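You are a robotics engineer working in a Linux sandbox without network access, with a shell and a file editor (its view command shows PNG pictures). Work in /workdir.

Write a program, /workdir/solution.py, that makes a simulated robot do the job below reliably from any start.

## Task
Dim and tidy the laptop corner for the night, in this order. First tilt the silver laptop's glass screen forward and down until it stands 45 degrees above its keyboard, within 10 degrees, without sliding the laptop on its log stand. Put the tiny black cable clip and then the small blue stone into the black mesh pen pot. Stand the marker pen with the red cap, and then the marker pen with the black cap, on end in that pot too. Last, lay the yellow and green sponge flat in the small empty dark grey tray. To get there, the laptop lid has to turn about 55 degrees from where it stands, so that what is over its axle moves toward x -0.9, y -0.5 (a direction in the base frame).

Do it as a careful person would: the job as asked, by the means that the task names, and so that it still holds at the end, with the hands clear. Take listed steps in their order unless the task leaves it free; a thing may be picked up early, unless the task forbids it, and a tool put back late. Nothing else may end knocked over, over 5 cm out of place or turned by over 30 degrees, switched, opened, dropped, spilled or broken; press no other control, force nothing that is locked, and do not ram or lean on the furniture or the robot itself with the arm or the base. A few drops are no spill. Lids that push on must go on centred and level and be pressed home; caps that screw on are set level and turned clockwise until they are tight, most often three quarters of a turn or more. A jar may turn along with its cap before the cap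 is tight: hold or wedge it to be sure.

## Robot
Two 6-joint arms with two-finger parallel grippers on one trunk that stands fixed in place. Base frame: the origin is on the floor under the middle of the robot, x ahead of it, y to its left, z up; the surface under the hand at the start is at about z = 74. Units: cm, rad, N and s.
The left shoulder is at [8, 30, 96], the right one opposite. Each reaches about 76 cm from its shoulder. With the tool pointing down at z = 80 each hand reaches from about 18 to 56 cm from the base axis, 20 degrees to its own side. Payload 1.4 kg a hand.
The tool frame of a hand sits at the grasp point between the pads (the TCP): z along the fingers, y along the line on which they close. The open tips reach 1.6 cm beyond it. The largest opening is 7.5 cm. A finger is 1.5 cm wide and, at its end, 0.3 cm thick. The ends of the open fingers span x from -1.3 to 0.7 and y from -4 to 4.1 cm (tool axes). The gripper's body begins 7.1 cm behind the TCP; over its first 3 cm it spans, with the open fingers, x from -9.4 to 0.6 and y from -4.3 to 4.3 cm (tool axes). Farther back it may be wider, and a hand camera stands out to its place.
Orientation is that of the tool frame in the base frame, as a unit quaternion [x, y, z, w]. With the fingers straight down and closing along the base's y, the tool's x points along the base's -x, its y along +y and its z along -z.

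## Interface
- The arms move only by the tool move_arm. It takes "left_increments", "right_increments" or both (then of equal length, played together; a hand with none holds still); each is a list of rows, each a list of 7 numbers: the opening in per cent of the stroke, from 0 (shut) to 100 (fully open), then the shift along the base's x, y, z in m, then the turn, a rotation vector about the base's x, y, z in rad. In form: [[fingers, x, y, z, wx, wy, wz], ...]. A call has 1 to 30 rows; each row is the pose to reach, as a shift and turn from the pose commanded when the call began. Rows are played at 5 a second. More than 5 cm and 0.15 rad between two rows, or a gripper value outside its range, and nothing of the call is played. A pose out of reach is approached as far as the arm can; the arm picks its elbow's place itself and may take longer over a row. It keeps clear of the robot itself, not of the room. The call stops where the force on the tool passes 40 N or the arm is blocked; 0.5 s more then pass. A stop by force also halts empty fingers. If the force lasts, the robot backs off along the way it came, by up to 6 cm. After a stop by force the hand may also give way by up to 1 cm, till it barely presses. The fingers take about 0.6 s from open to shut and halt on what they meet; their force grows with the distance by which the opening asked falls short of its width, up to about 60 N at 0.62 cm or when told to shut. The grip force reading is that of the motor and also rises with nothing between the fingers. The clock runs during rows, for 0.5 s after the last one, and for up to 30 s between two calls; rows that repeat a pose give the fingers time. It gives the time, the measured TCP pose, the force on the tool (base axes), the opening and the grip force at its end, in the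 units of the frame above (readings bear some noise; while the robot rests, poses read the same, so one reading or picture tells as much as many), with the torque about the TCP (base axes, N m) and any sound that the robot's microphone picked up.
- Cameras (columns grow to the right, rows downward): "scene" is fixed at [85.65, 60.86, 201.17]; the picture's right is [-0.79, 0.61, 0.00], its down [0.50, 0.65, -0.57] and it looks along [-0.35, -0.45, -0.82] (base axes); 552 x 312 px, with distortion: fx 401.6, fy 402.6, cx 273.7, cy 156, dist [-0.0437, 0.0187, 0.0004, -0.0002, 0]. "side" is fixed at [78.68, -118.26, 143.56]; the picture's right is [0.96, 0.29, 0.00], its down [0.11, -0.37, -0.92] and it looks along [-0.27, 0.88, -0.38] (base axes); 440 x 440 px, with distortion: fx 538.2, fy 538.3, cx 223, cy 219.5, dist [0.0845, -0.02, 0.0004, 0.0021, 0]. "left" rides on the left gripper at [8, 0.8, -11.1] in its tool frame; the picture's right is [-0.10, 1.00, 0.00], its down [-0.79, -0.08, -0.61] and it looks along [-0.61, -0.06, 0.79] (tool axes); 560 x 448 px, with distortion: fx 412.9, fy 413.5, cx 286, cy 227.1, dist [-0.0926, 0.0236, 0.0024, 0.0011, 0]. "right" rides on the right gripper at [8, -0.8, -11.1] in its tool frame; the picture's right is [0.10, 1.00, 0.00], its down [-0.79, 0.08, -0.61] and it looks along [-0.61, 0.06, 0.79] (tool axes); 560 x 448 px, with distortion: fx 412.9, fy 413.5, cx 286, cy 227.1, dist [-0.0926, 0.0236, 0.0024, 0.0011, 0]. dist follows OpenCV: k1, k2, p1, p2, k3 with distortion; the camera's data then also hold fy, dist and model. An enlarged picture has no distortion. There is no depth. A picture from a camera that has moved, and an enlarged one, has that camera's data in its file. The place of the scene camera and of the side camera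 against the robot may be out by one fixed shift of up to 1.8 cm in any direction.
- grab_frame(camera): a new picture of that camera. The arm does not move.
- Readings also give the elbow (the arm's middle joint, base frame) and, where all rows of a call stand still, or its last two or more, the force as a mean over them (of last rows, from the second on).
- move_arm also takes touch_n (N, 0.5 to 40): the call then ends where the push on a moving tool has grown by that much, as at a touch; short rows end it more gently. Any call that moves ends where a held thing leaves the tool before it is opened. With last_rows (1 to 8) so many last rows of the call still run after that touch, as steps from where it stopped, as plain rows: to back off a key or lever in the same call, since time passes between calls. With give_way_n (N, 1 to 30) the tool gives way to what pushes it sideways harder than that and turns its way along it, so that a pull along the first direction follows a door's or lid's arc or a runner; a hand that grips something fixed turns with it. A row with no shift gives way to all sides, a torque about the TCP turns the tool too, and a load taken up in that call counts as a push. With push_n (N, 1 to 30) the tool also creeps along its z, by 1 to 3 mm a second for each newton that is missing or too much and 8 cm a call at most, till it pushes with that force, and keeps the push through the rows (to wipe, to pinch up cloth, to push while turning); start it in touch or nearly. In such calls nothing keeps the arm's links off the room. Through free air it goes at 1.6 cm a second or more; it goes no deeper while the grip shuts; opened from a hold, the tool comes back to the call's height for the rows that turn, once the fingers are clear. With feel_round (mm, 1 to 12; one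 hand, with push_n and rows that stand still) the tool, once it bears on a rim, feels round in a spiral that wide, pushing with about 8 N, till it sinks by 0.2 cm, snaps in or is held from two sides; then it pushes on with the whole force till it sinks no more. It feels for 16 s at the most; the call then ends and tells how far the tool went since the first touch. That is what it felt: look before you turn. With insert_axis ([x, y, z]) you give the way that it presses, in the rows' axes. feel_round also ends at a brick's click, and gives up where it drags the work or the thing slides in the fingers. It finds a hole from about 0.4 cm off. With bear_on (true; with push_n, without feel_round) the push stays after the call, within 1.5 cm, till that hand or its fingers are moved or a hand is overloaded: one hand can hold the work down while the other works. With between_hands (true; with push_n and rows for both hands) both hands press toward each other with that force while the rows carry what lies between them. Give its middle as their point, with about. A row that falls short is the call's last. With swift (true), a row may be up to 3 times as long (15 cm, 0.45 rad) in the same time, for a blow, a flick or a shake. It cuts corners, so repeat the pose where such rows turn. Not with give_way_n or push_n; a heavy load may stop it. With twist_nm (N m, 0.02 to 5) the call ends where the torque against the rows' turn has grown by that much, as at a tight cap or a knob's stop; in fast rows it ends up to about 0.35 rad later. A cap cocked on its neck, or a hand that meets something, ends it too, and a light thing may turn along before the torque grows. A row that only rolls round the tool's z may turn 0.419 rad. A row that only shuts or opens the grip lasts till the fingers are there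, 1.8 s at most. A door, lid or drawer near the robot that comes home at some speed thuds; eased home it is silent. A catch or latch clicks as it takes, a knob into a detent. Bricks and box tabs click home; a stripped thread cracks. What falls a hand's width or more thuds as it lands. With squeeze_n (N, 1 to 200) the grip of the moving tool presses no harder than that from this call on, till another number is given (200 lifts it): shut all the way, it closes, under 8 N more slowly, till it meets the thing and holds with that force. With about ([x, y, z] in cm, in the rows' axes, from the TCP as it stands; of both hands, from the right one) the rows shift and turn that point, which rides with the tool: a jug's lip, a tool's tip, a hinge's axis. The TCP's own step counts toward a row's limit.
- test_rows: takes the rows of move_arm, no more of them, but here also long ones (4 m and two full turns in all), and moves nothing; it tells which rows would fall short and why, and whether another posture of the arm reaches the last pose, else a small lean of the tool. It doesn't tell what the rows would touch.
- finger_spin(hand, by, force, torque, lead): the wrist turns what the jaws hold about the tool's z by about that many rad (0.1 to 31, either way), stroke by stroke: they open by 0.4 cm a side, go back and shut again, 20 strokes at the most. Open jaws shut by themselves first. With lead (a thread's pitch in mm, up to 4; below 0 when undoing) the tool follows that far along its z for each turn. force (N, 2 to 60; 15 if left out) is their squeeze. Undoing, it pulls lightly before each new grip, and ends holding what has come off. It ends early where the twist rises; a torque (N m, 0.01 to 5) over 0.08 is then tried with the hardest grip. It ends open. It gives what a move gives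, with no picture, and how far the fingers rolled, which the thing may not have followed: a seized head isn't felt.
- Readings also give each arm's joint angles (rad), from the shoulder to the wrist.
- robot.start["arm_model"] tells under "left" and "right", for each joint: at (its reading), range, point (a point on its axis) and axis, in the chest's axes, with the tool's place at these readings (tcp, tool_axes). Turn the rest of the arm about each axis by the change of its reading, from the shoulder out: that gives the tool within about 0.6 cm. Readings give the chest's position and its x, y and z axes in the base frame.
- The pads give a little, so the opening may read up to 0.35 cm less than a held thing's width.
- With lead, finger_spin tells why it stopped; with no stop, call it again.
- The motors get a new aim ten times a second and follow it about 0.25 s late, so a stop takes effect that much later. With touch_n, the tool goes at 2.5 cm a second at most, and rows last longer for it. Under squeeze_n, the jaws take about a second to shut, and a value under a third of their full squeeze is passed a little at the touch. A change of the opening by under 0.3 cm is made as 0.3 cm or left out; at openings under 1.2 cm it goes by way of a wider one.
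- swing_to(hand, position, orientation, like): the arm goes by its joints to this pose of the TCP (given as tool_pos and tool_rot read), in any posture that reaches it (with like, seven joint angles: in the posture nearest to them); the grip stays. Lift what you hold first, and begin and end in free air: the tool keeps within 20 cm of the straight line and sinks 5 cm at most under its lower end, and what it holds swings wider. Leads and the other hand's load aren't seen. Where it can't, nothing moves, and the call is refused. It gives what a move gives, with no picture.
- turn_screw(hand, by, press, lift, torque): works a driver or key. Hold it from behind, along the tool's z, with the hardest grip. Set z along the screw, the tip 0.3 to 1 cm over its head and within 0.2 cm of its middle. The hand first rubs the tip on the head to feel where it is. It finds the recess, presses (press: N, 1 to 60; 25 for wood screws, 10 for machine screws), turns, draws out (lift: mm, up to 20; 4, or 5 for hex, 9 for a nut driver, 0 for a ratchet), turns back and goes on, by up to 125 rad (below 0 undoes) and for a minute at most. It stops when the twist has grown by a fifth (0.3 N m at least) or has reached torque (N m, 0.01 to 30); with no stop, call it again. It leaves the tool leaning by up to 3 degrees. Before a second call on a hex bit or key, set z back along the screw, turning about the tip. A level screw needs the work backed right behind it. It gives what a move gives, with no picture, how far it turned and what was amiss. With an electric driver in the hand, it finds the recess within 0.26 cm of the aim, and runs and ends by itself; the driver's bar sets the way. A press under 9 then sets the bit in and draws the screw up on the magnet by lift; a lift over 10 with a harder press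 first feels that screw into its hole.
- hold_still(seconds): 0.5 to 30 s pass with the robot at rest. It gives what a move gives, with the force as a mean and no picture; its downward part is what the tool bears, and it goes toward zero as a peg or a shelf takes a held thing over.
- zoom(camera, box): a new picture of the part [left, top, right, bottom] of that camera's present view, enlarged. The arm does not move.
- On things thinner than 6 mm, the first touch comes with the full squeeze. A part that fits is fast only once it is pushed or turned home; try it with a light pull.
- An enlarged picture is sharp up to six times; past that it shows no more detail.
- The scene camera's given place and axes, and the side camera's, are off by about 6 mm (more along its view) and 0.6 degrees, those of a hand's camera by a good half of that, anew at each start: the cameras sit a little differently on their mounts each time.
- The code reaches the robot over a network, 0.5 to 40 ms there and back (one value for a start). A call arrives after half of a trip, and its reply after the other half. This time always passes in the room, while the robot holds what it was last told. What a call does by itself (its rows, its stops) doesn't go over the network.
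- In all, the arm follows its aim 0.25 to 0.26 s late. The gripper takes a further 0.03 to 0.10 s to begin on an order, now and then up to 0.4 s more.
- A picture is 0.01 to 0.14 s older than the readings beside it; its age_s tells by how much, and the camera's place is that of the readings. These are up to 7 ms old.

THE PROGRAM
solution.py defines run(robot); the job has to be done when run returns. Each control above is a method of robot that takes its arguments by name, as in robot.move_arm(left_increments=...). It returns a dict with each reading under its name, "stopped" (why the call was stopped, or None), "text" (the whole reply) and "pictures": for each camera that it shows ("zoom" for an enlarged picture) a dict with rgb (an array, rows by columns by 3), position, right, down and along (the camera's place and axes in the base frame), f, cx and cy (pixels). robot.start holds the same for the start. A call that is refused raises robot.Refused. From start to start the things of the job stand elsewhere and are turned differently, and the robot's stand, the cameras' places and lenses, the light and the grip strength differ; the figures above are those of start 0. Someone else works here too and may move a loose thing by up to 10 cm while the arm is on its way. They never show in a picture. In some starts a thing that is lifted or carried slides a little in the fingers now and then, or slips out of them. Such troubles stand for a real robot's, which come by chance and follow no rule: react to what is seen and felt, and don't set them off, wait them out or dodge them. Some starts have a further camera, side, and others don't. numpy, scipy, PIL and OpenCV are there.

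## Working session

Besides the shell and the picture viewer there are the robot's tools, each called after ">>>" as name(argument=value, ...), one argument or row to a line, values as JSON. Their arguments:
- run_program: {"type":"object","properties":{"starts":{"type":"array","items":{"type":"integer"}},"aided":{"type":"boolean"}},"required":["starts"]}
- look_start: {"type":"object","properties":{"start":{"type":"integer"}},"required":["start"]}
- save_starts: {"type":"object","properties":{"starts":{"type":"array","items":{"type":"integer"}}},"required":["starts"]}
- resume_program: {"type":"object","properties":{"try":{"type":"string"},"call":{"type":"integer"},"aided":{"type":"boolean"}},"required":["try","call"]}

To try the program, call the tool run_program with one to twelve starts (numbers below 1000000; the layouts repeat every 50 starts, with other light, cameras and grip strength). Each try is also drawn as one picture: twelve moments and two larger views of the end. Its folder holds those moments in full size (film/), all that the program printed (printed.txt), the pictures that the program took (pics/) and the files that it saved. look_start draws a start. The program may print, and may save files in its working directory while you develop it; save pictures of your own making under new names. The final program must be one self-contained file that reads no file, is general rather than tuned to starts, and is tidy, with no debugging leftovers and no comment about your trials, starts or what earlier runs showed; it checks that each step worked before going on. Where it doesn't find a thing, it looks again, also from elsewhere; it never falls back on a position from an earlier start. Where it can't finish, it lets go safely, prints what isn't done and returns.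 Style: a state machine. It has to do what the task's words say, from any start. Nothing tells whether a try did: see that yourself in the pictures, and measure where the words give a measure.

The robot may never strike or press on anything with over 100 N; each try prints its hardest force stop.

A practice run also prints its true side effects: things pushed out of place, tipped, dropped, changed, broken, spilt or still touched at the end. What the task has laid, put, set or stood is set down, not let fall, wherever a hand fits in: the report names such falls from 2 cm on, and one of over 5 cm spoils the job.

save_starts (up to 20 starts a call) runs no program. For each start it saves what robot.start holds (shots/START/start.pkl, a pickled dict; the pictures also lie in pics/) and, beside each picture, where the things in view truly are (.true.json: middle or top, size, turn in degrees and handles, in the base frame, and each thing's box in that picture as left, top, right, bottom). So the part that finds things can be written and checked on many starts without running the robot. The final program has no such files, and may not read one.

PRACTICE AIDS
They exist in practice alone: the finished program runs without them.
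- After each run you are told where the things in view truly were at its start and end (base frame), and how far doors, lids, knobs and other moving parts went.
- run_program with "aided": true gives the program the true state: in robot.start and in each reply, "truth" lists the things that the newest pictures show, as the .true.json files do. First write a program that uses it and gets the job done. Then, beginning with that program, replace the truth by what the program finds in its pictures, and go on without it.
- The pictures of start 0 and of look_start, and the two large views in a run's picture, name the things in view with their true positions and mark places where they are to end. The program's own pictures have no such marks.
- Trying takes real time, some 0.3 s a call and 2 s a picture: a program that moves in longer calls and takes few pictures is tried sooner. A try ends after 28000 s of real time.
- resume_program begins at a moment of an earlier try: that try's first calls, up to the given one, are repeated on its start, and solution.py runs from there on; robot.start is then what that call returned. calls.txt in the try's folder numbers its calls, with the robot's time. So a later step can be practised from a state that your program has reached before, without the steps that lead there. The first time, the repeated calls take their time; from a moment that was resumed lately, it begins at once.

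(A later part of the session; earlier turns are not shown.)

```bash
cd /workdir; cat src/p5_plans.py
```

```text
# ------------------------------------------------------------------------------------ plans

CLUTTER_HEIGHT = 6.5                 # taken for whatever stands on the desk and is not known
AMPLE = 2.5                          # more clearance than this is no better
HOVER = 6.0
HOOK = (FINGER_EDGE, 0, -1.5)        # the point of the fingers that draws the lid


@dataclass
class Hold:
    """A thing in the hand: its pose in tool axes and, for a marker, which end is its foot."""
    kind: Kind
    pose: np.ndarray
    foot: int = 0
    width: float = 0.0

    def __post_init__(self):
        """The fingers centre what they grip, and square it up if it is long."""
        inside = (0, 0, self.kind.size[2] / 2)
        middle, side = apply(self.pose, inside), self.pose[:3, 1]
        if self.kind in (*MARKERS, SPONGE):
            self.pose = turn(*np.cross(side, (0, np.sign(side[1]), 0))) @ self.pose
        self.pose = placed(self.pose, middle * [1, 0, 1], inside)

    def parts(self):
        return [apply(self.pose, part.points) for part in self.kind.parts]

    def ends(self):
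        """A marker's foot and head in tool axes."""
        return apply(self.pose, [(end * MARKER_END, 0, MARKER_AXIS) for end in (self.foot, -self.foot)])

    def spheres(self):
        length, width, height = self.kind.size
        radius = min(width, height) / 2
        xs = np.linspace(radius - length / 2, length / 2 - radius, int(length / radius) - 1)
        points = list(product(xs, {radius - width / 2, width / 2 - radius}, (height / 2,)))
        return np.c_[apply(self.pose, points), np.full(len(points), radius)]


def find_held(view, tool, hold):
    """The hold of a marker as the other hand's camera shows it, or None. It may have turned between the fingers."""
    grip = np.array([apply(invert(hold.pose), (0, 0, 0))[0], 0, MARKER_AXIS])
    kind = replace(hold.kind, parts=tuple(replace(part, points=part.points - grip) for part in hold.kind.parts))
    camera, view.camera = view.camera, invert(tool @ hold.pose @ shift(*grip)) @ view.camera
    leeway = np.array([0.7, 0.5, 0.7, 0.04, 0.1])
    fits = [refine(Thing(kind, (x, 0, 0, 0, pitch), "tone"), [view], (12, 7, 4), leeway)
            for x in (0, -0.9, 0.9) for pitch in np.arange(-7, 8) * 0.09]
    quality, best = max(((edge_match(marker, [view]) - np.abs(marker.state) @ (0.03, 0.03, 0.03, 0, 0.1), marker)
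                         for marker in fits), key=lambda fit: fit[0])
    view.camera = camera
    print("held", round(quality, 2), best.state)
    return replace(hold, pose=hold.pose @ shift(*grip) @ best.pose @ shift(*-grip)) if quality > 0.4 else None


def resting(kind, pose):
    return Thing(kind, (*pose[:2, 3], DESK, np.arctan2(pose[1, 0], pose[0, 0]), 0))


@dataclass
class Plan:
    """A pose for the tool, how good it is and how far the fingers are open there."""
    score: float
    pose: np.ndarray
    opening: float = 0.0
    hold: Hold = None
    way: np.ndarray = None           # for a marker, the places of its foot from the pot's middle


def best_of(plans):
    return max(filter(None, plans), key=lambda plan: plan.score, default=None)


def outside(excess):
    """The signed distance from a box, given by how much a point exceeds it along each axis."""
    return np.linalg.norm(np.maximum(excess, 0), axis=-1) + np.minimum(excess.max(axis=-1), 0)


class Room:
    """Everything that an arm and its load have to keep clear of."""

    def __init__(self, scene, arm, hold=None, ignore=()):
        self.arm, self.scene = arm, scene
        self.load = hold.spheres() if hold else np.zeros((0, 4))
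        self.pot = scene.things.get(POT)
        boxes = [(shift(-5, 0, 76), (36, 100, 20))]
        for kind, thing in scene.things.items():
            if kind is LID:
                level = shift(*thing.state[:3]) @ turn(z=thing.state[3])
                boxes.append((level @ shift(10.5, 0, -5.2), (24.5, LID_WIDTH + 1, 11)))
                if kind not in ignore:
                    boxes.append((thing.pose @ shift(x=LID_LENGTH / 2), (LID_LENGTH + 0.5, LID_WIDTH + 0.5, 1.4)))
            elif kind is not POT and kind not in ignore:
                boxes.append((thing.pose @ shift(z=kind.size[2] / 2), kind.size))
        self.boxes = np.array([invert(pose)[:3] for pose, _ in boxes])
        self.halves = np.array([size for _, size in boxes]) / 2
        other = next(other for other in scene.arms if other is not arm)
        fingers = [(*apply(other.tool(), (x, y * other.width, z)), radius)
                   for x, z, radius in ((-0.5, 0, 1.8), (-2.5, -4, 3.3)) for y in (-0.5, 0.5)]
        markers = [(*point + self.pot.state[:3], MARKER_RADIUS) for points in scene.standing.values() for point in points]
        self.spheres = np.r_[other.skin(other.joints, other.width)[-25:], fingers + markers]

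    def distances(self, points):
        """How far each point is from the nearest thing, the desk's top aside."""
        local = np.einsum("bij,pj->pbi", self.boxes[..., :3], points) + self.boxes[..., 3]
        distances = [outside(np.abs(local) - self.halves).min(axis=1),
                     outside(np.c_[self.scene.from_clutter(points), points[:, 2] - DESK - CLUTTER_HEIGHT]),
                     (np.linalg.norm(points[:, None] - self.spheres[:, :3], axis=2) - self.spheres[:, 3]).min(axis=1)]
        if self.pot:
            radius = np.linalg.norm(points[:, :2] - self.pot.state[:2], axis=1)
            wall = np.abs(radius - POT_RADIUS + POT_WALL / 2) - POT_WALL / 2
            distances.append(outside(np.c_[wall, points[:, 2] - DESK - POT_HEIGHT]))
        return np.min(distances, axis=0)

    def clearance(self, joints, width, landing=False):
        """The least gap round the arm and its load. On landing, load and fingertips may meet the desk."""
        skin = self.arm.skin(joints, width)
        hand = skin[:-7]
        column = np.linalg.norm(hand[:, :2] - self.arm.base[:2], axis=1) - hand[:, 3] - 5.0
        if not landing:
            skin = np.r_[skin, np.c_[apply(self.arm.tool(joints), self.load[:, :3]), self.load[:, 3]]]
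        above = skin[:, 2] - skin[:, 3] - DESK + (skin[:, 3] < 1.3) * (AMPLE if landing else 0)
        return min((self.distances(skin[:, :3]) - skin[:, 3]).min(), above.min(), column.min())

    def gap(self, poses, width, landing=False):
        """The least clearance in these poses, up to what is ample; below 0 if one is out of reach."""
        gap = AMPLE
        for pose in poses:
            joints = self.arm.solve(pose)
            if joints is None or gap < 0:
                return -99.0
            limit = np.minimum(joints - JOINT_LOW, JOINT_HIGH - joints).min()
            gap = min(gap, 30 * limit, self.clearance(joints, width, landing))
        return gap

    def route(self, goal, width):
        """A joint path to the goal that keeps clear of everything."""
        arm = self.arm

        def raised(joints, height):
            pose = arm.tool(joints)
            inward = -toward(joints[0])
            options = (arm.solve(shift(*(height * share * UP + back * inward)) @ pose)
                       for share in (1, 0.5) for back in (0, 4, 8))
            return next((option for option in options if option is not None), joints)

        def margin(path):
            steps = [arm.joints] + arm.subdivide(arm.joints, path, 2.5)
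            gaps = np.array([self.clearance(joints, width) for joints in steps])
            count = np.arange(len(steps))
            needed = np.minimum(np.minimum(gaps[0] + 0.5 * count, gaps[-1] + 0.5 * count[::-1]), AMPLE + 1)
            return (gaps - needed).min() + 0.4

        hubs = [arm.solve(placed(pointing(0, tilt), arm.base + (x, 0, 4))) for x, tilt in ((28, 0.3), (32, 0.9))]
        paths = [[goal]] + [[raised(arm.joints, height), *hub, raised(goal, height), goal]
                            for hub in ([], hubs[:1], hubs[1:]) for height in (4, 9, 15)]
        best = (-np.inf, None)
        for path in paths:
            best = max(best, (margin(path), path), key=lambda option: option[0])
            if best[0] >= 0:
                break
        if best[0] < -2.0:
            raise Setback("there is no clear way")
        return best[1]

    def distrust(self, pose):
        """What a pose loses by being like those that have failed."""
        steps = [difference(pose, failed) for failed in self.scene.failures]
        return sum(2 * np.exp(-np.linalg.norm(step[:3]) / 2 - np.linalg.norm(step[3:]) / 0.3) for step in steps)

    def bearing(self, point):
        return np.arctan2(*(point[:2] - self.arm.base[:2])[::-1])


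def share_in_view(arm, pose, hidden, points):
    """The share of these points that the camera would show in a pose of the tool."""
    return np.mean(sample(hidden, project(arm.lens, pose @ arm.camera_mount(), points), outside=1) == 0)


def viewpoints(room, thing, width, load=(), like=None):
    """Poses from which the hand's camera sees a thing well, the best first; if possible, turned like a given one."""
    arm, corners = room.arm, apply(thing.pose, thing.kind.points)
    hidden, mount, middle = hand_mask(arm, width, load), arm.camera_mount(), corners.mean(axis=0)
    turns = [(pointing(room.bearing(middle) + turned, tilt), 2 + abs(turned))
             for turned in (0, -0.5, 0.5, -1.0, 1.0) for tilt in (-0.15, 0.05, 0.25, 0.45)]
    plans = []
    for (pose, cost), distance, pixel in product(turns + ([] if like is None else [(like, 0)]), (23, 28, 34, 41),
                                                 ((286, 100), (286, 135), (130, 120), (440, 120))):
        ray = np.linalg.solve(arm.lens, (*pixel, 1))
        pose = placed(pose, middle, apply(mount, distance * ray / np.linalg.norm(ray)))
        shown = share_in_view(arm, pose, hidden, corners)
        if shown < 0.7 or room.gap([pose], width) < AMPLE:
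            continue
        sight = np.linspace(middle, apply(pose, mount[:3, 3]), 12)[1:7]
        blocked = thing.kind is not POT and room.distances(sight + [0, 0, 1.5]).min() < 1.5
        plans.append(Plan(20 * shown - 0.1 * distance - cost - abs(pixel[0] - 286) / 200 - 5 * blocked, pose))
    poses = []
    for plan in sorted(plans, key=lambda plan: -plan.score):
        if all(np.linalg.norm((plan.pose @ mount - pose @ mount)[:2, 3]) > 11 for pose in poses):
            poses.append(plan.pose)
    return poses


def watchpoints(room, tool, hold):
    """Poses from which a hand's camera sees, from the side, the other hand hold a marker over the pot."""
    arm, pot = room.arm, room.pot
    points = np.r_[pot.state[:3] + ring(5, 8, POT_HEIGHT), pot.state[:3] + ring(4, 4), np.linspace(*apply(tool, hold.ends()), 6)]
    hidden, mount = hand_mask(arm, STROKE), arm.camera_mount()
    middle, plans = pot.state[:3] + (POT_HEIGHT + 2) * UP, []
    for heading, tilt, distance, row in product(np.arange(-1.6, -0.1, 0.2), (0.2, 0.35, 0.5, 0.65), (27, 32, 38, 45), (150, 190)):
        ray = np.linalg.solve(arm.lens, (286, row, 1))
        pose = placed(pointing(heading, tilt), middle, apply(mount, distance * ray / np.linalg.norm(ray)))
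        shown = share_in_view(arm, pose, hidden, points)
        if shown < 0.85 or room.gap([pose, shift(z=3) @ pose, shift(y=-2) @ pose], STROKE) < AMPLE:
            continue
        eye = apply(pose, mount[:3, 3])
        blocked = np.mean((room.distances(np.linspace(points[:-1], eye, 16)[4:].reshape(-1, 3)) < 1).reshape(12, -1).any(axis=0))
        sight = (middle - eye) / distance
        sideways = abs(sight @ tool[:3, 1]) / np.linalg.norm(sight[:2])
        plans.append(Plan(10 * (shown - blocked) + 5 * sideways - 0.07 * distance - 4 * abs(sight[2] + 0.6), pose))
    return [plan.pose for plan in sorted(plans, key=lambda plan: -plan.score)]


def pinch(spot, heading, tilt, lean, tip_height, opening):
    """The pose whose fingers close on a spot, with their lowest corner this high above the desk."""
    pose = turn(z=heading) @ turn(x=lean) @ pointing(0, tilt)
    tips = DESK + tip_height + FINGER_EDGE * abs(np.sin(tilt)) + opening / 2 * abs(np.sin(lean))
    return placed(pose, spot, (0, 0, TIP - (spot[2] - tips) / -pose[2, 2]))


def grasps(room, thing):
    """The ways to take a thing from the desk."""
    kind, yaw = thing.kind, thing.state[3]
    if kind in MARKERS:
        ways = [((end * (MARKER_END - 1.9), 0, MARKER_AXIS), yaw + (end < 0) * np.pi, -end, 0.2 * (end < 0))
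                for end in (1, -1)]
        ways += [((0, 0, MARKER_AXIS), yaw + turned, 0, 0) for turned in (0, np.pi)]
        tip_height, openings = 0.1, (4.6, 3.5)
    elif kind is SPONGE:
        ways = [((x, 0, 2.3), yaw + turned, 0, 0.3 * abs(x)) for x in (0, -2, 2) for turned in (0, np.pi)]
        tip_height, openings = 1.6, (STROKE,)
    elif kind is STONE:
        ways = [((0, 0, 1.2), yaw + turned, 0, 0.8 * abs(np.sin(turned))) for turned in np.arange(12) * np.pi / 6]
        tip_height, openings = 0.3, (5.6, 4.8)
    else:
        ways = [((0, 0, 0.7), yaw + turned, 0, 0.5 * abs(np.sin(turned))) for turned in np.arange(4) * np.pi / 2]
        tip_height, openings = 0.15, (4.6, 3.8)
    plans = []
    for (spot, heading, foot, cost), tilt, lean, opening in product(
            ways, (-0.42, -0.28, -0.14, 0, 0.14, 0.28, 0.42, 0.6), (0,) if kind is SPONGE else (0, -0.2, 0.2), openings):
        pose = pinch(apply(thing.pose, spot), heading, tilt, lean, thing.state[2] - DESK + tip_height, opening)
        gap = room.gap([pose, shift(z=HOVER) @ pose], opening, landing=True)
        if gap > 0:
            cost += 0.3 * (openings[0] - opening) + 5 * abs(lean) + (0 if kind in MARKERS else 1.5 * abs(tilt))
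            cost += 0.2 * abs(wrapped(heading - room.bearing(thing.state)))
            cost += room.distrust(pose)
            plans.append(Plan(gap - cost, pose, opening, Hold(kind, invert(pose) @ thing.pose, foot, kind.size[1])))
    return sorted(plans, key=lambda plan: -plan.score)


def plan_lowering(room, hold):
    """The pose that holds a small thing as deep in the pot as the fingers can go and open. The far side
    is best: it leaves the near side of the floor to the markers."""
    rim, opening = np.r_[room.pot.state[:2], DESK + POT_HEIGHT], hold.width + 0.7
    options = product((0, -0.3, 0.3), (0.25, 0.4, 0.55, 0.7, 0.85), np.arange(0.5, 4.1, 0.5), (0, 0.6, 1.2, 1.8))
    best = None
    for score, turned, tilt, depth, far in sorted(((o[2] + 1.3 * o[3] - abs(o[0]), *o) for o in options), reverse=True):
        if best and best.score > score + 8:
            break
        heading = room.bearing(rim) + turned
        pose = placed(pointing(heading, tilt), rim - depth * UP + far * toward(heading), (0, 0, TIP))
        gap = room.gap([pose, shift(z=depth + 3) @ pose], opening)
        if gap > 0.3:
            best = best_of((best, Plan(score + 10 * min(gap, 0.8) - room.distrust(pose), pose, opening)))
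    return best


def floor_room(scene, spots):
    """How much room a marker's foot has at these spots of the pot's floor."""
    taken = [(*spot, 1.6 if kind is STONE else 1.2) for kind, spot in scene.lying.items()]
    taken = np.array(taken + [(*spot, 0.6) for spot in scene.blocked] + [(99, 99, 0)])
    return (np.linalg.norm(spots[:, None, :2] - taken[:, :2], axis=2) - taken[:, 2]).min(axis=1) - MARKER_RADIUS


def way_in(spot, entry, gate, heights):
    """The places, from the pot's middle, through which a marker's foot goes from over the rim to the floor."""
    return np.array([*(gate + height * UP for height in heights), (entry + spot) / 2 + 1.2 * UP,
                     spot + 3.2 * UP, spot + 1.3 * UP, spot])


def stances(scene, bearing):
    """The ways in which a marker may go into the pot, as (score, its direction, the places of its foot).
    A marker that is let go leans right across the pot, so the first leaves room beside that line."""
    spots = np.r_[ring(2.85, 24, POT_FLOOR), ring(1.4, 6, POT_FLOOR)]
    entries = np.r_[ring(2.1, 12, POT_HEIGHT), ring(1.1, 6, POT_HEIGHT)]
    free = np.minimum(floor_room(scene, spots), 1.3) - 0.3 * (np.linalg.norm(spots[:, :2], axis=1) < 2)
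    found = []
    for (spot, room), entry in product(zip(spots, free), entries):
        lean, outward = entry - spot, spot[:2] / np.linalg.norm(spot[:2])
        if np.linalg.norm(lean[:2]) > 3.6:
            continue
        for share in (0.5, 0.8) if scene.standing else (0.5,):
            gate = entry * [share, share, 1]
            if scene.standing:
                way, other = way_in(spot, entry, gate, (5.4, 4.2, 2.4, 0.6, -1.3)), next(iter(scene.standing.values()))
                swept = (way[3:, None] + np.linspace(0, 1.4, 12)[:, None] * lean).reshape(-1, 1, 3)
                beside, past = (np.linalg.norm(step, axis=-1).min() - 2 * MARKER_RADIUS
                                for step in (swept - other, (gate - other[-1])[:2]))
                score = 3 * min(beside, 0.8) + 3 * min(past - 1.2, 0) - 2 * np.linalg.norm(gate[:2]) * (share - 0.5)
            else:
                way = way_in(spot, entry, gate, (3.0, 1.8, 0.6, -1.3))
                beside = np.abs(spots[:, :2] @ (outward[1], -outward[0])) - 2 * MARKER_RADIUS + 0.5
                askew = np.linalg.norm(lean[:2] + 2.5 * outward)
                score = 2 * np.minimum(free, beside).max() - 0.4 * askew - max(outward @ toward(bearing)[:2], 0)
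            found.append((3 * room + score, lean / np.linalg.norm(lean), way))
    return sorted(found, key=lambda stance: -stance[0])


def plan_standing(scene, room, hold):
    """The poses that stand a marker on a free spot of the pot's floor."""
    middle, opening = room.pot.state[:3], hold.width + 1.6
    foot, head = hold.ends()
    axis, bearing = (head - foot) / np.linalg.norm(head - foot), room.bearing(middle)
    options = [(score - 0.5 * abs(turned), lean, way, turned) for score, lean, way in stances(scene, bearing)[:120]
               for turned in (0, -0.35, 0.35, -0.7, 0.7)]
    best = None
    for score, lean, way, turned in sorted(options, key=lambda option: -option[0]):
        if best and best.score > score + 1.6:
            break
        pose = pointing(bearing + turned, np.arctan2(-axis[0], -axis[2]))
        pose = turn(*np.cross(pose[:3, :3] @ axis, lean)) @ pose
        poses = [placed(pose, middle + place, foot) for place in way[[-1, 0, -5, -3]]]
        gap = room.gap(poses[:1], opening, landing=True)
        if gap > 0.25 and room.gap(poses[1:], opening, landing=True) > 0.25:
            score += 2 * min(gap, 1.0) - room.distrust(poses[0])
            best = best_of((best, Plan(score, poses[0], opening, way=way)))
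    return best


def plan_laying(room, hold, tray):
    """The pose that lays the sponge in the tray. Where the arm must lean to reach it, the near edge lands first."""
    near = np.sign(apply(invert(tray.pose), room.arm.base)[1])
    edge = near * SPONGE.size[1] / 2
    plans = []
    for turned, lean, along in product((0, np.pi), (0, 0.1, 0.2, 0.3, 0.4), (0, -0.7, 0.7)):
        rest = shift(along, edge - 0.6 * near * lean, TRAY_FLOOR) @ turn(x=-near * lean) @ shift(y=-edge) @ turn(z=turned)
        pose = tray.pose @ rest @ invert(hold.pose)
        gap = room.gap([pose, shift(z=HOVER) @ pose], STROKE, landing=True)
        if gap > 0.3:
            plans.append(Plan(min(gap, 1.5) - 6 * lean - 0.7 * abs(along) - room.distrust(pose), pose, STROKE))
    return best_of(plans)


def plan_placing(scene, arm, hold):
    """The pose that takes a held thing to where it belongs, or None."""
    if hold.kind is SPONGE:
        return plan_laying(Room(scene, arm, hold, (SPONGE, TRAY)), hold, scene.things[TRAY])
    room = Room(scene, arm, hold, (hold.kind,))
    if hold.kind in MARKERS:
        return plan_standing(scene, room, hold) if hold.foot else None
    return plan_lowering(room, hold)


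def plan_grasp(scene, arm, thing):
    """The best way to take a thing, and whether the thing can then be placed without taking it anew."""
    in_tray = scene.things[TRAY].covers(thing.state[:3], 0)
    options = grasps(Room(scene, arm, ignore=(thing.kind, TRAY if in_tray else None)), thing)
    if thing.kind in (CLIP, STONE) or not options:
        return next(iter(options), None), True
    firsts = {}
    for option in options:
        firsts.setdefault(tuple(np.round(option.hold.pose[[0, 0, 2], [3, 0, 0]] * [0.5, 1, 10])), option)
    pairs = ((option, plan_placing(scene, arm, option.hold)) for option in firsts.values())
    direct = best_of(islice((replace(option, score=option.score + placing.score) for option, placing in pairs if placing), 5))
    return (direct, True) if direct else (options[0], False)


def plan_setting_down(room, hold, count=12):
    """Poses that put a held thing back on a bare part of the desk, lying as it lay before."""
    plans = []
    for x, y, yaw in product(np.arange(29, 48, 3), np.arange(-45, -10, 3), np.arange(8) * np.pi / 4):
        rest = shift(x, y, DESK + 0.1) @ turn(z=yaw)
        pose = rest @ invert(hold.pose)
        spheres = hold.spheres()
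        free = (room.distances(apply(pose, spheres[:, :3])) - spheres[:, 3]).min()
        if free > 1.5:
            plans.append(Plan(min(free, 4.0) - 0.05 * np.hypot(x - 36, y + 28), pose, hold.width + 1.6))
    plans.sort(key=lambda plan: -plan.score)
    reachable = (plan for plan in plans if room.gap([plan.pose, shift(z=HOVER) @ plan.pose], plan.opening, True) > 1)
    return list(islice(reachable, count))


def plan_tilting(room, lid, angle):
    """Poses in which a finger's straight edge hooks over the lid's top edge and draws it to an angle."""
    plans = []
    for along, turned, tilt in product((0, -5), (0, -0.15, -0.3), np.arange(0.5, 1.2, 0.1)):
        poses = []
        for share in np.linspace(0, 1, 14):
            now = (lid.state[4] + 3 * DEG) * (1 - share) + angle * share
            edge = apply(thing_pose(np.r_[lid.state[:4], now]), (LID_LENGTH, along, 0.3))
            pose = pointing(lid.state[3] + np.pi + turned, tilt * (1 - share) + 0.8 * share)
            poses.append(placed(pose, edge, HOOK))
        poses = [shift(z=4.5) @ poses[0], *poses, shift(z=5) @ poses[-1]]
        if room.gap(poses, 0) >= AMPLE:
            plans.append((tilt + 0.02 * abs(along) + 0.3 * abs(turned), poses))
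    return min(plans, key=lambda plan: plan[0], default=(0, None))[1]
```

```bash
cd /workdir; cat src/p3_vision.py
```

```text
# ----------------------------------------------------------------------------------- things

@dataclass(frozen=True, eq=False)
class Part:
    """A convex part of a thing."""
    points: np.ndarray
    colour: str                      # the map that shows its inside ...
    cue: str = "light"               # ... and the one that rises across its outline
    say: float = 1.0                 # its weight in the thing's match


@dataclass(frozen=True, eq=False)
class Kind:
    """What a thing looks like, in its own axes; its plainest part comes first."""
    name: str
    parts: tuple
    size: tuple
    yaws: int = 1                    # how many directions are tried in a search ...
    period: float = np.pi            # ... over this angle, after which it looks the same

    @property
    def points(self):
        return np.vstack([part.points for part in self.parts])


MARKER_AXIS, MARKER_END, MARKER_RADIUS = 0.9, 6.72, 0.95
POT_RADIUS, POT_WALL, POT_FLOOR, POT_RIM, POT_HEIGHT = 4.05, 0.22, 0.4, 9.15, 9.8
TRAY_FLOOR, TRAY_INSIDE = 0.3, (12.0, 7.6)
LID_LENGTH, LID_WIDTH, HINGE_HEIGHT = 22.2, 33.0, 84.7
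SCREEN_BOTTOM, SCREEN_TOP, SCREEN_WIDTH = 2.0, 21.6, 32.1
PAGE_BOTTOM, PAGE_TOP = 2.6, 19.9                         # the white page on the screen
BARREL = rod(-6.03, 1.92, 0.84, MARKER_AXIS)


def marker_kind(name, colour):
    """A marker lies along x with its cap ahead; a plug of the cap's colour ends its white barrel."""
    parts = (Part(rod(1.95, 6.66, MARKER_RADIUS, MARKER_AXIS), colour, "blue light"),
             Part(rod(-MARKER_END, -6.03, 0.8, MARKER_AXIS), colour, "blue light", say=0.3),
             Part(BARREL, "white", "tone", say=0.7))
    return Kind(name, parts, (13.5, 1.9, 1.85), yaws=48, period=2 * np.pi)


CLIP = Kind("cable clip", (Part(slab(2.1, 1.5, 0.3, 0.2, 1.05, x=0.05), "black"),
                           Part(slab(0.45, 1.36, 0.2, 1.05, 2.1, x=0.8), "black", say=0.5)),
            (2.2, 1.6, 2.3), yaws=12, period=2 * np.pi)
PEBBLE = np.r_[slab(3.3, 2.6, 1.25, 0.5, 1.6), slab(2.7, 2.0, 0.95, 0.05, 2.2)]
STONE = Kind("blue stone", (Part(PEBBLE, "blue", "red light"),), (3.4, 2.8, 2.4), yaws=6)
RED_MARKER = marker_kind("marker with the red cap", "red")
BLACK_MARKER = marker_kind("marker with the black cap", "black")
MARKERS = (RED_MARKER, BLACK_MARKER)
SPONGE = Kind("sponge", (Part(slab(9.5, 6.5, 0.8, 0.1, 3.0), "sponge", "blue light"),), (9.5, 6.5, 3.2), yaws=12)
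# The sponge in the tray, by its green pad or else by its bulk. Here x runs across it, so a side on the rim raises x.
LAID_SPONGES = [Kind("sponge", (Part(slab(6.5, 9.5, 0.8, bottom, 3.1), colour, "not " + colour),), (6.5, 9.5, 3.2))
                for bottom, colour in ((2.55, "green"), (0.1, "sponge"))]
TRAY = Kind("tray", (Part(slab(12.9, 8.4, 0.75, 0.1, 1.4), "grey"),), (12.9, 8.4, 1.5), yaws=18)
POT = Kind("pen pot", (Part(disc(POT_RADIUS, 0.0, 0.9), "mesh"), Part(disc(POT_RADIUS, POT_RIM, POT_HEIGHT), "mesh")),
           (8.1, 8.1, POT_HEIGHT))
# The lid's axes: x from the hinge to the top edge, y along the hinge, z out of its back.
SCREEN = np.array(list(product((SCREEN_BOTTOM, SCREEN_TOP), (-SCREEN_WIDTH / 2, SCREEN_WIDTH / 2), (0.0,))))
LID = Kind("laptop lid", (Part(SCREEN, "glow", "gloom"),), (LID_LENGTH, LID_WIDTH, 0.5))
DESK_KINDS = (POT, SPONGE, TRAY, RED_MARKER, BLACK_MARKER, STONE, CLIP)

# How far the five numbers of a thing's state may be from where they were first thought to be.
ON_DESK = np.array([30.0, 30.0, 0.03, 1.0, 1e-3])
ON_STAND = np.array([30.0, 30.0, 0.3, 1.0, 1.0])


def thing_pose(state):
    """A thing's pose from its x, y, z, its yaw and the angle by which its x axis is raised."""
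    return shift(*state[:3]) @ turn(z=state[3]) @ turn(y=-state[4])


@dataclass(eq=False)
class Thing:
    """A thing at one place. When it has moved, a new Thing takes over."""
    kind: Kind
    state: np.ndarray
    cue: str = None                  # what shows its outline where it does not lie on the bare desk

    def __post_init__(self):
        self.state = np.array(self.state, float)
        self.leeway = ON_STAND if self.kind is LID else ON_DESK
        self.expected = np.r_[self.state[:2], HINGE_HEIGHT if self.kind is LID else DESK, self.state[3:]]

    @property
    def pose(self):
        return thing_pose(self.state)

    @property
    def motion(self):
        """How it shifts and turns with each number of its state (6 x 5)."""
        motion = np.eye(6, 5)
        motion[3:, 3:] = np.c_[UP, toward(self.state[3] - np.pi / 2)]
        return motion

    def copy(self):
        return replace(self)

    def distance(self, other):
        return np.linalg.norm(self.state[:2] - other.state[:2])

    def resembles(self, other):
        """Whether this may be the other, seen by a camera whose place is only roughly known."""
        turned = wrapped(self.state[3] - other.state[3], self.kind.period)
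        return self.distance(other) < 6 and (abs(turned) < 0.4 or self.kind is STONE)

    def covers(self, point, margin):
        return np.all(np.abs(apply(invert(self.pose), point)[:2]) < np.array(self.kind.size[:2]) / 2 + margin)


@dataclass
class Outline:
    """Points of a thing, in its axes, with the edges that a picture shows for them."""
    points: np.ndarray
    normals: np.ndarray
    pixels: np.ndarray
    parts: np.ndarray                # the part that each point belongs to
    tried: np.ndarray                # for each part, how many points were in view
    shown: float                     # the share of the whole outline that is in view


# --------------------------------------------------------------------------------- pictures

CELL = 0.3
MAP_X, MAP_Y = np.meshgrid(12 + CELL * np.arange(216), -66 + CELL * np.arange(270))
EDGE_NOISE = 2.0


def cells_at(points):
    return (points[:, :2] - [MAP_X[0, 0], MAP_Y[0, 0]]) / CELL


def ramp(values, low, high):
    return np.clip((np.float32(values) - low) / (high - low), 0, 1)


def sample(image, pixels, outside=0):
    """The image's values at these pixels (an array of any shape that ends in column, row)."""
    flat = np.clip(pixels.reshape(len(pixels), -1, 2), -9, 9999).astype(np.float32)
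    values = cv2.remap(image, flat[..., 0], flat[..., 1], cv2.INTER_LINEAR, borderValue=outside)
    return values.reshape(pixels.shape[:-1] + image.shape[2:])


def slope(image):
    smooth = cv2.GaussianBlur(image, (0, 0), 1.2)
    return np.dstack([cv2.Sobel(smooth, -1, *order) / 8 for order in ((1, 0), (0, 1))])


def hull(pixels):
    return cv2.convexHull(np.clip(pixels, -5000, 5000).astype(np.float32))


def round_brush(radius):
    return cv2.getStructuringElement(cv2.MORPH_ELLIPSE, (2 * radius + 1,) * 2)


def project(lens, camera, points):
    local = apply(invert(camera), points)
    return local[..., :2] / np.maximum(local[..., 2:], 1.0) * lens.diagonal()[:2] + lens[:2, 2]


def along_hull(points, pixels):
    """Evenly spread points on the outline of a convex part, and the outline's normals there."""
    start = cv2.convexHull(pixels.astype(np.float32), returnPoints=False)[:, 0]
    end = np.roll(start, -1)
    sides = pixels[end] - pixels[start]
    lengths = np.linalg.norm(sides, axis=1) + 1e-6
    way = np.r_[0, np.cumsum(lengths)]
    count = int(np.clip(way[-1] / 6, 14, 100))
    spots = (np.arange(count) + 0.5) * way[-1] / count
    side = np.searchsorted(way, spots) - 1
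    share = ((spots - way[side]) / lengths[side])[:, None]
    normals = sides[side, ::-1] * [1, -1] / lengths[side, None]
    return points[start[side]] * (1 - share) + points[end[side]] * share, normals


def silhouette(arm, camera, parts, margin):
    """The pixels that these convex parts cover, with a margin."""
    mask = np.zeros(arm.picture_size, np.uint8)
    for part in parts:
        cv2.fillConvexPoly(mask, hull(project(arm.lens, camera, part)).astype(np.int32), 1)
    return cv2.dilate(mask, round_brush(margin)).astype(np.float32)


def hand_parts(width):
    """The fingers and the gripper's body as convex parts in tool axes."""
    fingers = [[(x, side * (width / 2 + y), z) for z, edge, thick in pair
                for x in (edge, FINGER_EDGE) for y in (0, thick)]
               for side in (-1, 1) for pair in zip(FINGER, FINGER[1:])]
    return [*fingers, list(product((-9.7, FINGER_EDGE), (-6, 6), (-5.9, -8)))]


def hand_mask(arm, width, load=()):
    """The pixels that the hand and its load (convex parts in tool axes) may hide."""
    mask = silhouette(arm, arm.camera_mount(), (*hand_parts(width), *load), int(6 + 30 * arm.mount_leeway))
    mask[:3] = mask[-3:] = mask[:, :3] = mask[:, -3:] = 1
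    return mask


class View:
    """A picture of a hand's camera, with its colours taken relative to the desk's."""

    def __init__(self, arm, picture, load=()):
        self.arm, self.joints, self.width, self.load = arm, arm.joints, arm.width, load
        self.play = np.zeros(6)
        self.outlines = {}
        self.maps = {}
        self.reset()
        rgb = cv2.undistort(picture["rgb"], arm.lens, np.array(picture.get("dist", np.zeros(5)), float))
        self.rgb = cv2.GaussianBlur(rgb, (0, 0), 1.0)
        self.desk_colour = arm.desk_colour = self.find_desk_colour()

    def reset(self):
        """Takes the camera's place and the hidden pixels from the arm's present calibration."""
        values = np.r_[self.arm.errors, self.play]
        self.camera, self.motion = self.locate(values), derivative(self.locate, values)
        self.hidden = hand_mask(self.arm, self.width, self.load)

    def locate(self, values):
        errors, play = values[:ARM_ERRORS], values[ARM_ERRORS:]
        return self.arm.tool(self.joints, play, errors) @ self.arm.camera_mount(errors)

    def hide(self, points):
        self.hidden = np.maximum(self.hidden, silhouette(self.arm, self.camera, [points], 5))

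    def project(self, points):
        return project(self.arm.lens, self.camera, points)

    def rays(self, pixels):
        return np.c_[pixels, np.ones(len(pixels))] @ np.linalg.inv(self.arm.lens).T @ self.camera[:3, :3].T

    def find_desk_colour(self):
        rows, columns = 4 * np.array(np.nonzero(self.hidden[::4, ::4] == 0))
        rays = self.rays(np.c_[columns, rows])
        spots = self.camera[:3, 3] + rays * (DESK - self.camera[2, 3]) / np.minimum(rays[:, 2:], -0.01)
        on_desk = (spots[:, 0] > 18) & (spots[:, 0] < 64) & (np.abs(spots[:, 1] + 25) < 32)
        if on_desk.sum() < 1500:
            return self.arm.desk_colour
        colours = self.rgb[rows[on_desk], columns[on_desk]].astype(float)
        brightness = colours[:, 2]
        return np.median(colours[brightness >= 0.8 * np.percentile(brightness, 80)], axis=0) + 1

    def map(self, name):
        """For each pixel, from 0 to 1, how well it has the named colour or quality."""
        if name not in self.maps:
            red, green, blue = cv2.split((self.rgb / self.desk_colour + 0.02).astype(np.float32))
            neutral = ramp(green / blue, 1.45, 1.25) * ramp(red / green, 1.6, 1.35)
            recipes = {
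                "light": lambda: (red + green + blue) / 3,
                "red light": lambda: red,
                "blue light": lambda: blue,
                "gloom": lambda: ramp(self.rgb[..., 2], 150, 0),
                "glow": lambda: ramp(self.rgb.min(axis=2), 170, 220),
                "tone": lambda: np.log(self.rgb.astype(np.float32) + 12),
                "slope": lambda: slope(np.log(red + green + blue + 0.1)),
                "red": lambda: ramp(red / green, 1.4, 1.9) * ramp(green / blue, 1.6, 1.3) * ramp(red, .2, .35),
                "green": lambda: ramp(green / red, 1.1, 1.35) * ramp(green / blue, 0.95, 1.1),
                "not green": lambda: 1 - self.map("green"),
                "yellow": lambda: ramp(green / blue, 1.25, 1.45) * ramp(red / green, 1.55, 1.35) * ramp(blue, .6, .45),
                "sponge": lambda: np.maximum(self.map("green"), self.map("yellow")),
                "not sponge": lambda: 1 - self.map("sponge"),
                "white": lambda: ramp(blue, .4, .6),
                "blueness": lambda: np.log(cv2.blur(blue, (5, 5)) / cv2.blur(red, (5, 5))),
                "grey": lambda: ramp(np.maximum(red, green), .68, .5) * neutral,
                "black": lambda: ramp(np.maximum(red, green), .55, .35) * neutral,
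                "mesh": lambda: ramp(cv2.blur(green, (7, 7)), .8, .6),
                "blue": lambda: ramp(green, .65, .45) * ramp(blue / red, 1.0, 1.25),
                "desk": lambda: ramp(blue, .42, .58) * ramp(blue, 1.5, 1.3) * ramp(red / blue, 1.6, 1.35),
            }
            self.maps[name] = recipes[name]()
        return self.maps[name]

    def outline(self, thing, reach):
        """Looks for an edge within `reach` pixels of each of many points round a thing."""
        pose, parts = thing.pose, thing.kind.parts
        projected = [self.project(apply(pose, part.points)) for part in parts]
        hulls = [hull(pixels) for pixels in projected]
        depths = [np.linalg.norm(apply(pose, part.points.mean(axis=0)) - self.camera[:3, 3]) for part in parts]
        pieces, tried, total = [], np.zeros(len(parts)), 0
        for index, part in enumerate(parts):
            points, normals = along_hull(part.points, projected[index])
            pixels = self.project(apply(pose, points))
            covers = [cover for other, cover, depth in zip(parts, hulls, depths)
                      if other is not part and (other.colour == part.colour or depth < depths[index])]
            bare = np.array([all(cv2.pointPolygonTest(cover, pixel, True) < 1.5 for cover in covers)
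                             for pixel in pixels.tolist()])
            offsets, found, in_view = self.edges(thing.cue or part.cue, pixels, normals, reach)
            found, in_view = found & bare, in_view & bare
            pieces.append((points[found], normals[found], (pixels + offsets[:, None] * normals)[found],
                           np.full(found.sum(), index)))
            tried[index], total = in_view.sum(), total + bare.sum()
        return Outline(*map(np.concatenate, zip(*pieces)), tried, tried.sum() / max(total, 1))

    def edges(self, cue, pixels, normals, reach):
        """Along each normal: where the cue rises most, whether that is an edge, whether in view."""
        across = np.arange(-reach - 3, reach + 3.1, 0.5)
        along = np.arange(-2, 3)[:, None] * (normals[:, ::-1] * [1, -1])[:, None, None]
        grid = pixels[:, None, None] + across[:, None, None] * normals[:, None, None] + along
        profile = sample(self.map(cue), grid).mean(axis=2)
        hidden = sample(self.hidden, grid, outside=1).max(axis=2) > 0
        middle, each = len(across) // 2, np.arange(len(pixels))
        shown = ~hidden[:, middle - 6:middle + 7].any(axis=1)
        inner, outer, across = profile[:, :-8], profile[:, 8:], across[4:-4]
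        if cue == "tone":
            rise = np.linalg.norm(outer - inner, axis=2)
        else:
            rise = (outer - inner) * (inner < 0.55) / (profile.max(axis=1, keepdims=True) + 0.1)
< truncated lines 308-325 >
    def rim_bands(self, place, offsets):
        """For a pot at each offset from a place: how many short arcs of its rim show as a plain band
        between two edges, and how many are in view."""
        rings = place + np.array([ring(radius, 120, z) for radius in (POT_RADIUS, POT_RADIUS - POT_WALL)
                                  for z in (POT_RIM, POT_HEIGHT)])
        pixels = self.project(rings)
        normals = np.gradient(pixels.mean(axis=0), axis=0)[:, ::-1] * [1, -1]
        normals /= np.linalg.norm(normals, axis=1, keepdims=True) + 1e-6
        order = (pixels * normals).sum(axis=2).argsort(axis=0)
        at = self.project(rings[order[[0, -1]], np.arange(120)] + offsets[:, None, None])
        arcs = (len(offsets), 2, -1, 5)
        shown = (sample(self.hidden, at, outside=1) == 0).reshape(arcs).all(axis=(1, 3))
        rise = (sample(self.map("slope"), at) * normals).sum(axis=3).reshape(arcs).mean(axis=3)
        band = sample(self.map("light"), at.mean(axis=1)).reshape(len(offsets), -1, 5)
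        plain = ramp(band.max(axis=2), 0.8, 0.5) * ramp(band.std(axis=2), 0.08, 0.03)
        return (np.tanh(np.abs(rise) / 0.04).prod(axis=1) * plain * shown).sum(axis=1), shown.sum(axis=1)

    def colours(self, thing):
        """How well points inside a thing's plainest part, where they are in view, have its colour."""
        part = thing.kind.parts[0]
        pixels = self.project(apply(thing.pose, part.points))
        inner = pixels.mean(axis=0) + np.array([.2, .45, .7])[:, None, None] * (pixels - pixels.mean(axis=0))
        return sample(self.map(part.colour), inner)[sample(self.hidden, inner, outside=1) == 0]

    def spill(self, thing):
        """How well points just outside a thing, where they are in view, have its colour."""
        points = apply(thing.pose, thing.kind.points)
        edge, normals = along_hull(points, self.project(points))
        scale = self.arm.lens[0, 0] / np.linalg.norm(thing.state[:3] - self.camera[:3, 3])
        around = self.project(edge) + 0.7 * scale * normals
        return sample(self.map(thing.kind.parts[0].colour), around)[sample(self.hidden, around, outside=1) == 0]

    def sees(self, thing):
        """The share of a thing's corners that lie in the clear part of the picture."""
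        corners = apply(thing.pose, thing.kind.points)
        return np.mean(sample(self.hidden, self.project(corners), outside=1) == 0)


def weights(errors, scale):
    """Weights that give little say to edges which lie far off."""
    return 1 / (1 + (errors / scale) ** 2) / EDGE_NOISE ** 2


def refine(thing, views, reaches, leeway):
    """Moves a thing, within a leeway round where it is, till its outline fits these pictures."""
    start = thing.state.copy()
    for reach in reaches:
        outlines = [view.outline(thing, reach) for view in views]
        for _ in range(3):
            matrix, pull = np.diag(leeway ** -2.0), (thing.state - start) / leeway ** 2
            for view, outline in zip(views, outlines):
                errors, rows, _ = view.misfit(outline, thing)
                weighted = rows.T * weights(errors, max(reach / 3, 1))
                matrix, pull = matrix + weighted @ rows, pull + weighted @ errors
            thing.state -= np.linalg.solve(matrix, pull)
    return thing


def edge_match(thing, views):
    """From 0 to 1, how well these pictures bear out a thing's edges."""
    count = len(thing.kind.parts)
    support, tried, shown = np.zeros(count), np.zeros(count), 0.0
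    for view in views:
        outline = view.outline(thing, 4)
        scale = view.arm.lens[0, 0] / np.linalg.norm(thing.state[:3] - view.camera[:3, 3])
        near = np.exp(-(view.misfit(outline, thing)[0] / max(0.15 * scale, 2.2)) ** 4)
        support += np.bincount(outline.parts, near, count)
        tried += outline.tried
        shown += outline.shown
    say = np.minimum(tried, 8) * [part.say for part in thing.kind.parts]
    return (support / np.maximum(tried, 1)) @ say / max(say.sum(), 1) * min(1.0, shown + 0.45)


def match(thing, views):
    """From 0 to 1, how well these pictures bear out a thing's edges and colour."""
    colours = np.concatenate([view.colours(thing) for view in views])
    quality = edge_match(thing, views) * (min(1.0, colours.mean() / 0.6) if len(colours) >= 8 else 0.55)
    if thing.kind in (CLIP, STONE):
        quality *= 1 - np.clip(2.5 * np.concatenate([view.spill(thing) for view in views] + [[0.0]]).mean() - 0.1, 0, 1)
    return quality


def fit_rim(pot, views, span, lift=0.0):
    """Moves the pot, by up to `span` sideways and `lift` up or down, to where these pictures show its
    rim best, and tells from 0 to 1 how well they show it there."""
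    for step in (0.16, 0.05):
        level, upright = (step * np.arange(-round(limit / step), round(limit / step) + 1) for limit in (span, lift))
        offsets = np.array(list(product(level, level, upright)))
        bands, shown = np.sum([view.rim_bands(pot.state[:3], offsets) for view in views], axis=0)
        quality = bands / (0.8 * shown + 2)
        pot.state[:3] += offsets[quality.argmax()]
        span, lift = 0.2, min(lift, 0.15)
    return quality.max()


def fit(thing, views, leeway):
    """Moves a thing to where these pictures show it, near where it is, and tells how well they show it."""
    if thing.kind is POT:
        return fit_rim(thing, views, 1.8, min(2 * leeway[2], 0.8))
    return match(refine(thing, views, (12, 7, 4), leeway), views)


def from_above(views, colour, height):
    """For each view, a colour laid on a level plane in the cells of the desk's map, and where it shows."""
    cells = np.dstack([MAP_X, MAP_Y, np.full(MAP_X.shape, height)])
    pixels = [view.project(cells) for view in views]
    return (np.array([sample(view.map(colour), at) for view, at in zip(views, pixels)]),
            np.array([1 - sample(view.hidden, at, outside=1) for view, at in zip(views, pixels)]))


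def evidence(views, colour, height):
    """For each cell of the map, from -1 to 1, whether the views agree that it has this colour."""
    values, shown = from_above(views, colour, height)
    return ((2 * values - 1) * shown).sum(axis=0) / np.maximum(shown.sum(axis=0), 1)


@lru_cache(maxsize=None)
def footprint(kind, yaw):
    """The spectrum of a filter that gives 1 where a thing lies on the map with bare desk round it."""
    middle = np.array(MAP_X.shape[::-1]) // 2
    kernel = np.zeros(MAP_X.shape, np.float32)
    for part, weight in zip(kind.parts, (0.7, 0.3) if kind in MARKERS else (1.0,)):
        inside = np.zeros(kernel.shape, np.uint8)
        corners = hull(apply(turn(z=yaw), part.points)[:, :2] / CELL + middle)
        cv2.fillConvexPoly(inside, (corners * 16).astype(np.int32), 1, shift=4)
        distance = cv2.distanceTransform(1 - inside, cv2.DIST_L2, 3) * CELL
        around = (distance > 0.5) & (distance < 1.3)
        kernel += weight * (inside / inside.sum() - around / around.sum()) / 2
    return fft.rfft2(fft.ifftshift(kernel)).conj()


def search(kind, views, most=5):
    """The places on the desk where these pictures may show a thing, as (match, Thing), the best first."""
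    body = kind.parts[0]
    levels = (0.5, 4.5, 8.5) if kind is POT else (body.points[:, 2].mean(),)
    seen = fft.rfft2(np.min([evidence(views, body.colour, DESK + level) for level in levels], axis=0))
    yaws = np.arange(kind.yaws) * kind.period / kind.yaws
    scores = np.array([fft.irfft2(seen * footprint(kind, yaw)) for yaw in yaws])
    best, finds = scores.max(axis=0), []
    for _ in range(most):
        cell = np.unravel_index(best.argmax(), best.shape)
        if best[cell] < 0.3:
            break
        best[np.hypot(MAP_X - MAP_X[cell], MAP_Y - MAP_Y[cell]) < 0.6 * kind.size[1] + 1] = 0
        yaw = yaws[scores[:, cell[0], cell[1]].argmax()]
        seeds = [Thing(kind, (MAP_X[cell], MAP_Y[cell], DESK, yaw + extra, 0))
                 for extra in np.arange(0, kind.period - 0.1, np.pi / 2 if kind is CLIP else np.pi)]
        useful = sorted(views, key=lambda view: -view.sees(seeds[0]))[:5]
        leeway = np.array([1.0, 1.0, 0.6 if len(views) == 1 else 0.1, 0.4, 1e-3])
        options = [(fit(seed, useful, leeway), seed) for seed in seeds]
        finds.append(max(options, key=lambda option: option[0]))
    return sorted(finds, key=lambda find: -find[0])


def search_lid(view):
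    """The lid whose lit screen fits this picture best, and how well. The camera is turned to agree with it."""
    lit = ((view.map("glow") > 0.5) & (view.hidden == 0)).astype(np.uint8)
    border = cv2.dilate(view.hidden, round_brush(3))
    middle = np.array([PAGE_TOP + PAGE_BOTTOM, 0]) / 2
    half = np.array([PAGE_TOP - PAGE_BOTTOM, SCREEN_WIDTH]) / 2
    camera, finds = view.camera, [(0.0, None, view.camera)]

    def off_the_page(values, rays):
        back = invert(thing_pose(values))
        eye, slant = apply(back, camera[:3, 3]), rays @ (back @ turn(*values[5:]))[:3, :3].T
        depth = -eye[2] / slant[:, 2]
        beyond = (np.abs(eye[:2] + depth[:, None] * slant[:, :2] - middle) - half).max(axis=1)
        return np.r_[beyond * 50 / np.abs(depth), 3 * (values[2] - HINGE_HEIGHT), 4 * values[5:]]

    for contour in cv2.findContours(lit, cv2.RETR_EXTERNAL, cv2.CHAIN_APPROX_NONE)[0]:
        view.camera, area, pixels = camera, cv2.contourArea(contour), contour[::4, 0].astype(float)
        rays, ray = view.rays(pixels[sample(border, pixels) == 0]), view.rays(pixels.mean(axis=0)[None])[0]
        if area < 4000 or len(rays) < 30:
            continue
        centre = camera[:3, 3] + ray * view.arm.lens[0, 0] * np.sqrt(3 * half.prod() / area)
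        for angle, slant in product((50 * DEG, 100 * DEG), (-0.5, 0.0, 0.5)):
            yaw = np.arctan2(-ray[1], -ray[0]) + slant
            hinge = centre - middle[0] * np.cos(angle) * toward(yaw)
            values = least_squares(off_the_page, (*hinge[:2], HINGE_HEIGHT, yaw, angle, 0, 0), args=(rays,),
                                   loss="soft_l1", f_scale=0.3, max_nfev=40).x
            values[3:5] %= 2 * np.pi
            if 0.2 < values[4] < 2.3 and np.linalg.norm(values[5:]) < 0.25:
                view.camera = moved(camera, np.r_[0, 0, 0, values[5:], 0])
                lid = refine(Thing(LID, values[:5]), [view], (12, 7, 4), np.array([3, 3, 1.5, 0.2, 0.2]))
                finds.append((match(lid, [view]), lid, view.camera))
    quality, lid, view.camera = max(finds, key=lambda find: find[0])
    return quality, lid


def search_pot_floor(views, pot, stone_is_in):
    """Where the clip and the stone show on the pot's floor, as seen from its middle."""
    spots = np.array([spot for spot in product(np.arange(-2.6, 2.7, 0.2), repeat=2) if np.hypot(*spot) < 2.7])
    patch = np.r_[disc(1.0, 0, 0)[:32:4], disc(0.5, 0, 0)[:32:4]]

    def relative(colour, radius, height):
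        points = pot.state[:3] + np.c_[spots, np.full(len(spots), POT_FLOOR + height)][:, None] + radius * patch
        values = [sample(view.map(colour), view.project(points)).mean(axis=1) for view in views]
        return np.mean(values, axis=0)

    found, light = {}, relative("light", 0.7, 0.4)
    if stone_is_in:
        blueness = relative("blueness", 1.1, 0.8)
        if blueness.max() - np.percentile(blueness, 25) > 0.1:
            found[STONE] = spots[blueness.argmax()]
    clear = np.linalg.norm(spots - found.get(STONE, 99), axis=1) > 2.2
    if light[clear].min() < 0.85 * np.median(light):
        found[CLIP] = spots[clear][light[clear].argmin()]
    return found


def search_standing(kind, foot_end, views, pot):
    """How well these pictures show a marker that stands in the pot, and points along its axis."""
    feet = np.array([foot for foot in product(*[np.arange(-3, 3.1, 0.5)] * 2, (0, 1.2, 2.4)) if np.hypot(*foot[:2]) < 3.1])
    feet = feet + POT_FLOOR * UP
    rests = np.r_[ring(2.9, 36, POT_HEIGHT), ring(1.9, 12, POT_HEIGHT), ring(0.8, 5, POT_HEIGHT)]
    axes = (rests - feet[:, None]).reshape(-1, 1, 3)
    axes /= np.linalg.norm(axes, axis=2, keepdims=True)
    along = np.linspace(0.4, 2 * MARKER_END - 0.4, 18)
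    points = pot.state[:3] + np.repeat(feet, len(rests), axis=0)[:, None] + along[:, None] * axes
    coloured = np.abs(foot_end * (MARKER_END - along) + 2) > 4
    total, seen = 0, 0
    for view in views:
        across = np.cross(axes, points[:, :1] - view.camera[:3, 3])
        across /= np.linalg.norm(across, axis=2, keepdims=True)
        pixels = [view.project(points + offset * across) for offset in (-0.5, 0.5, -1.25, 1.25)]
        inside = [np.where(coloured, sample(view.map(kind.parts[0].colour), at), sample(view.map("white"), at))
                  for at in pixels[:2]]
        tones = [sample(view.map("tone"), at) for at in pixels]
        steps = [np.tanh(np.linalg.norm(tones[side] - tones[side + 2], axis=2) / 0.5) for side in (0, 1)]
        shown = sample(view.hidden, pixels[0], outside=1) == 0
        total += (np.minimum(*inside) * (steps[0] + steps[1]) / 2 * shown).sum(axis=1)
        seen += shown.sum(axis=1)
    quality = total / np.maximum(seen, 0.6 * len(along) * len(views))
    return quality.max(), points[quality.argmax()]


def search_tray(views, tray):
    """The sponge in or over the tray, as one of LAID_SPONGES, or None."""
    for kind in LAID_SPONGES:
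        seeds = [Thing(kind, (*apply(tray.pose, (x, y, TRAY_FLOOR + z)), tray.state[3] + np.pi / 2, 0))
                 for x, y, z in product((0, -1.5, 1.5), (0, -1, 1), (0, 2.5))]
        quality, sponge = max(((fit(seed, views, np.array([1, 1, 1, 0.2, 0.3])), seed) for seed in seeds),
                              key=lambda find: find[0])
        print("laid", round(quality, 2), sponge.state - tray.state, end=" ")
        if quality > SURE:
            return sponge
    return None


def find_fingertips(views):
    """Corrects a camera's place on its hand by where these pictures show the open fingers' tips."""
    arm = views[0].arm
    brightest = np.sort([view.map("light") for view in views], axis=0)[-2]
    tips = np.array([(FINGER_EDGE, side * (views[0].width / 2 + 0.23), TIP) for side in (-1, 1)])
    seen = []
    for guess in project(arm.lens, arm.mount, tips).astype(int):
        left, top = guess - 50
        _, labels = cv2.connectedComponents((brightest[top:top + 100, left:left + 100] < 0.6).astype(np.uint8))
        rows, columns = np.nonzero(labels == np.bincount(labels[-1], labels[-1] > 0).argmax())
        if not 5 < rows.min() < 90 or columns[rows < rows.min() + 10].std() > 5:
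            return
        seen.append((left + columns[rows < rows.min() + 3].mean(), top + rows.min() - 0.5))
    offset = least_squares(lambda by: (project(arm.lens, shift(*by) @ arm.mount, tips) - seen).ravel(),
                           np.zeros(3)).x
    if np.linalg.norm(offset) < 2:
        arm.mount, arm.mount_leeway = shift(*offset) @ arm.mount, 0.1
        for view in views:
            view.reset()
```

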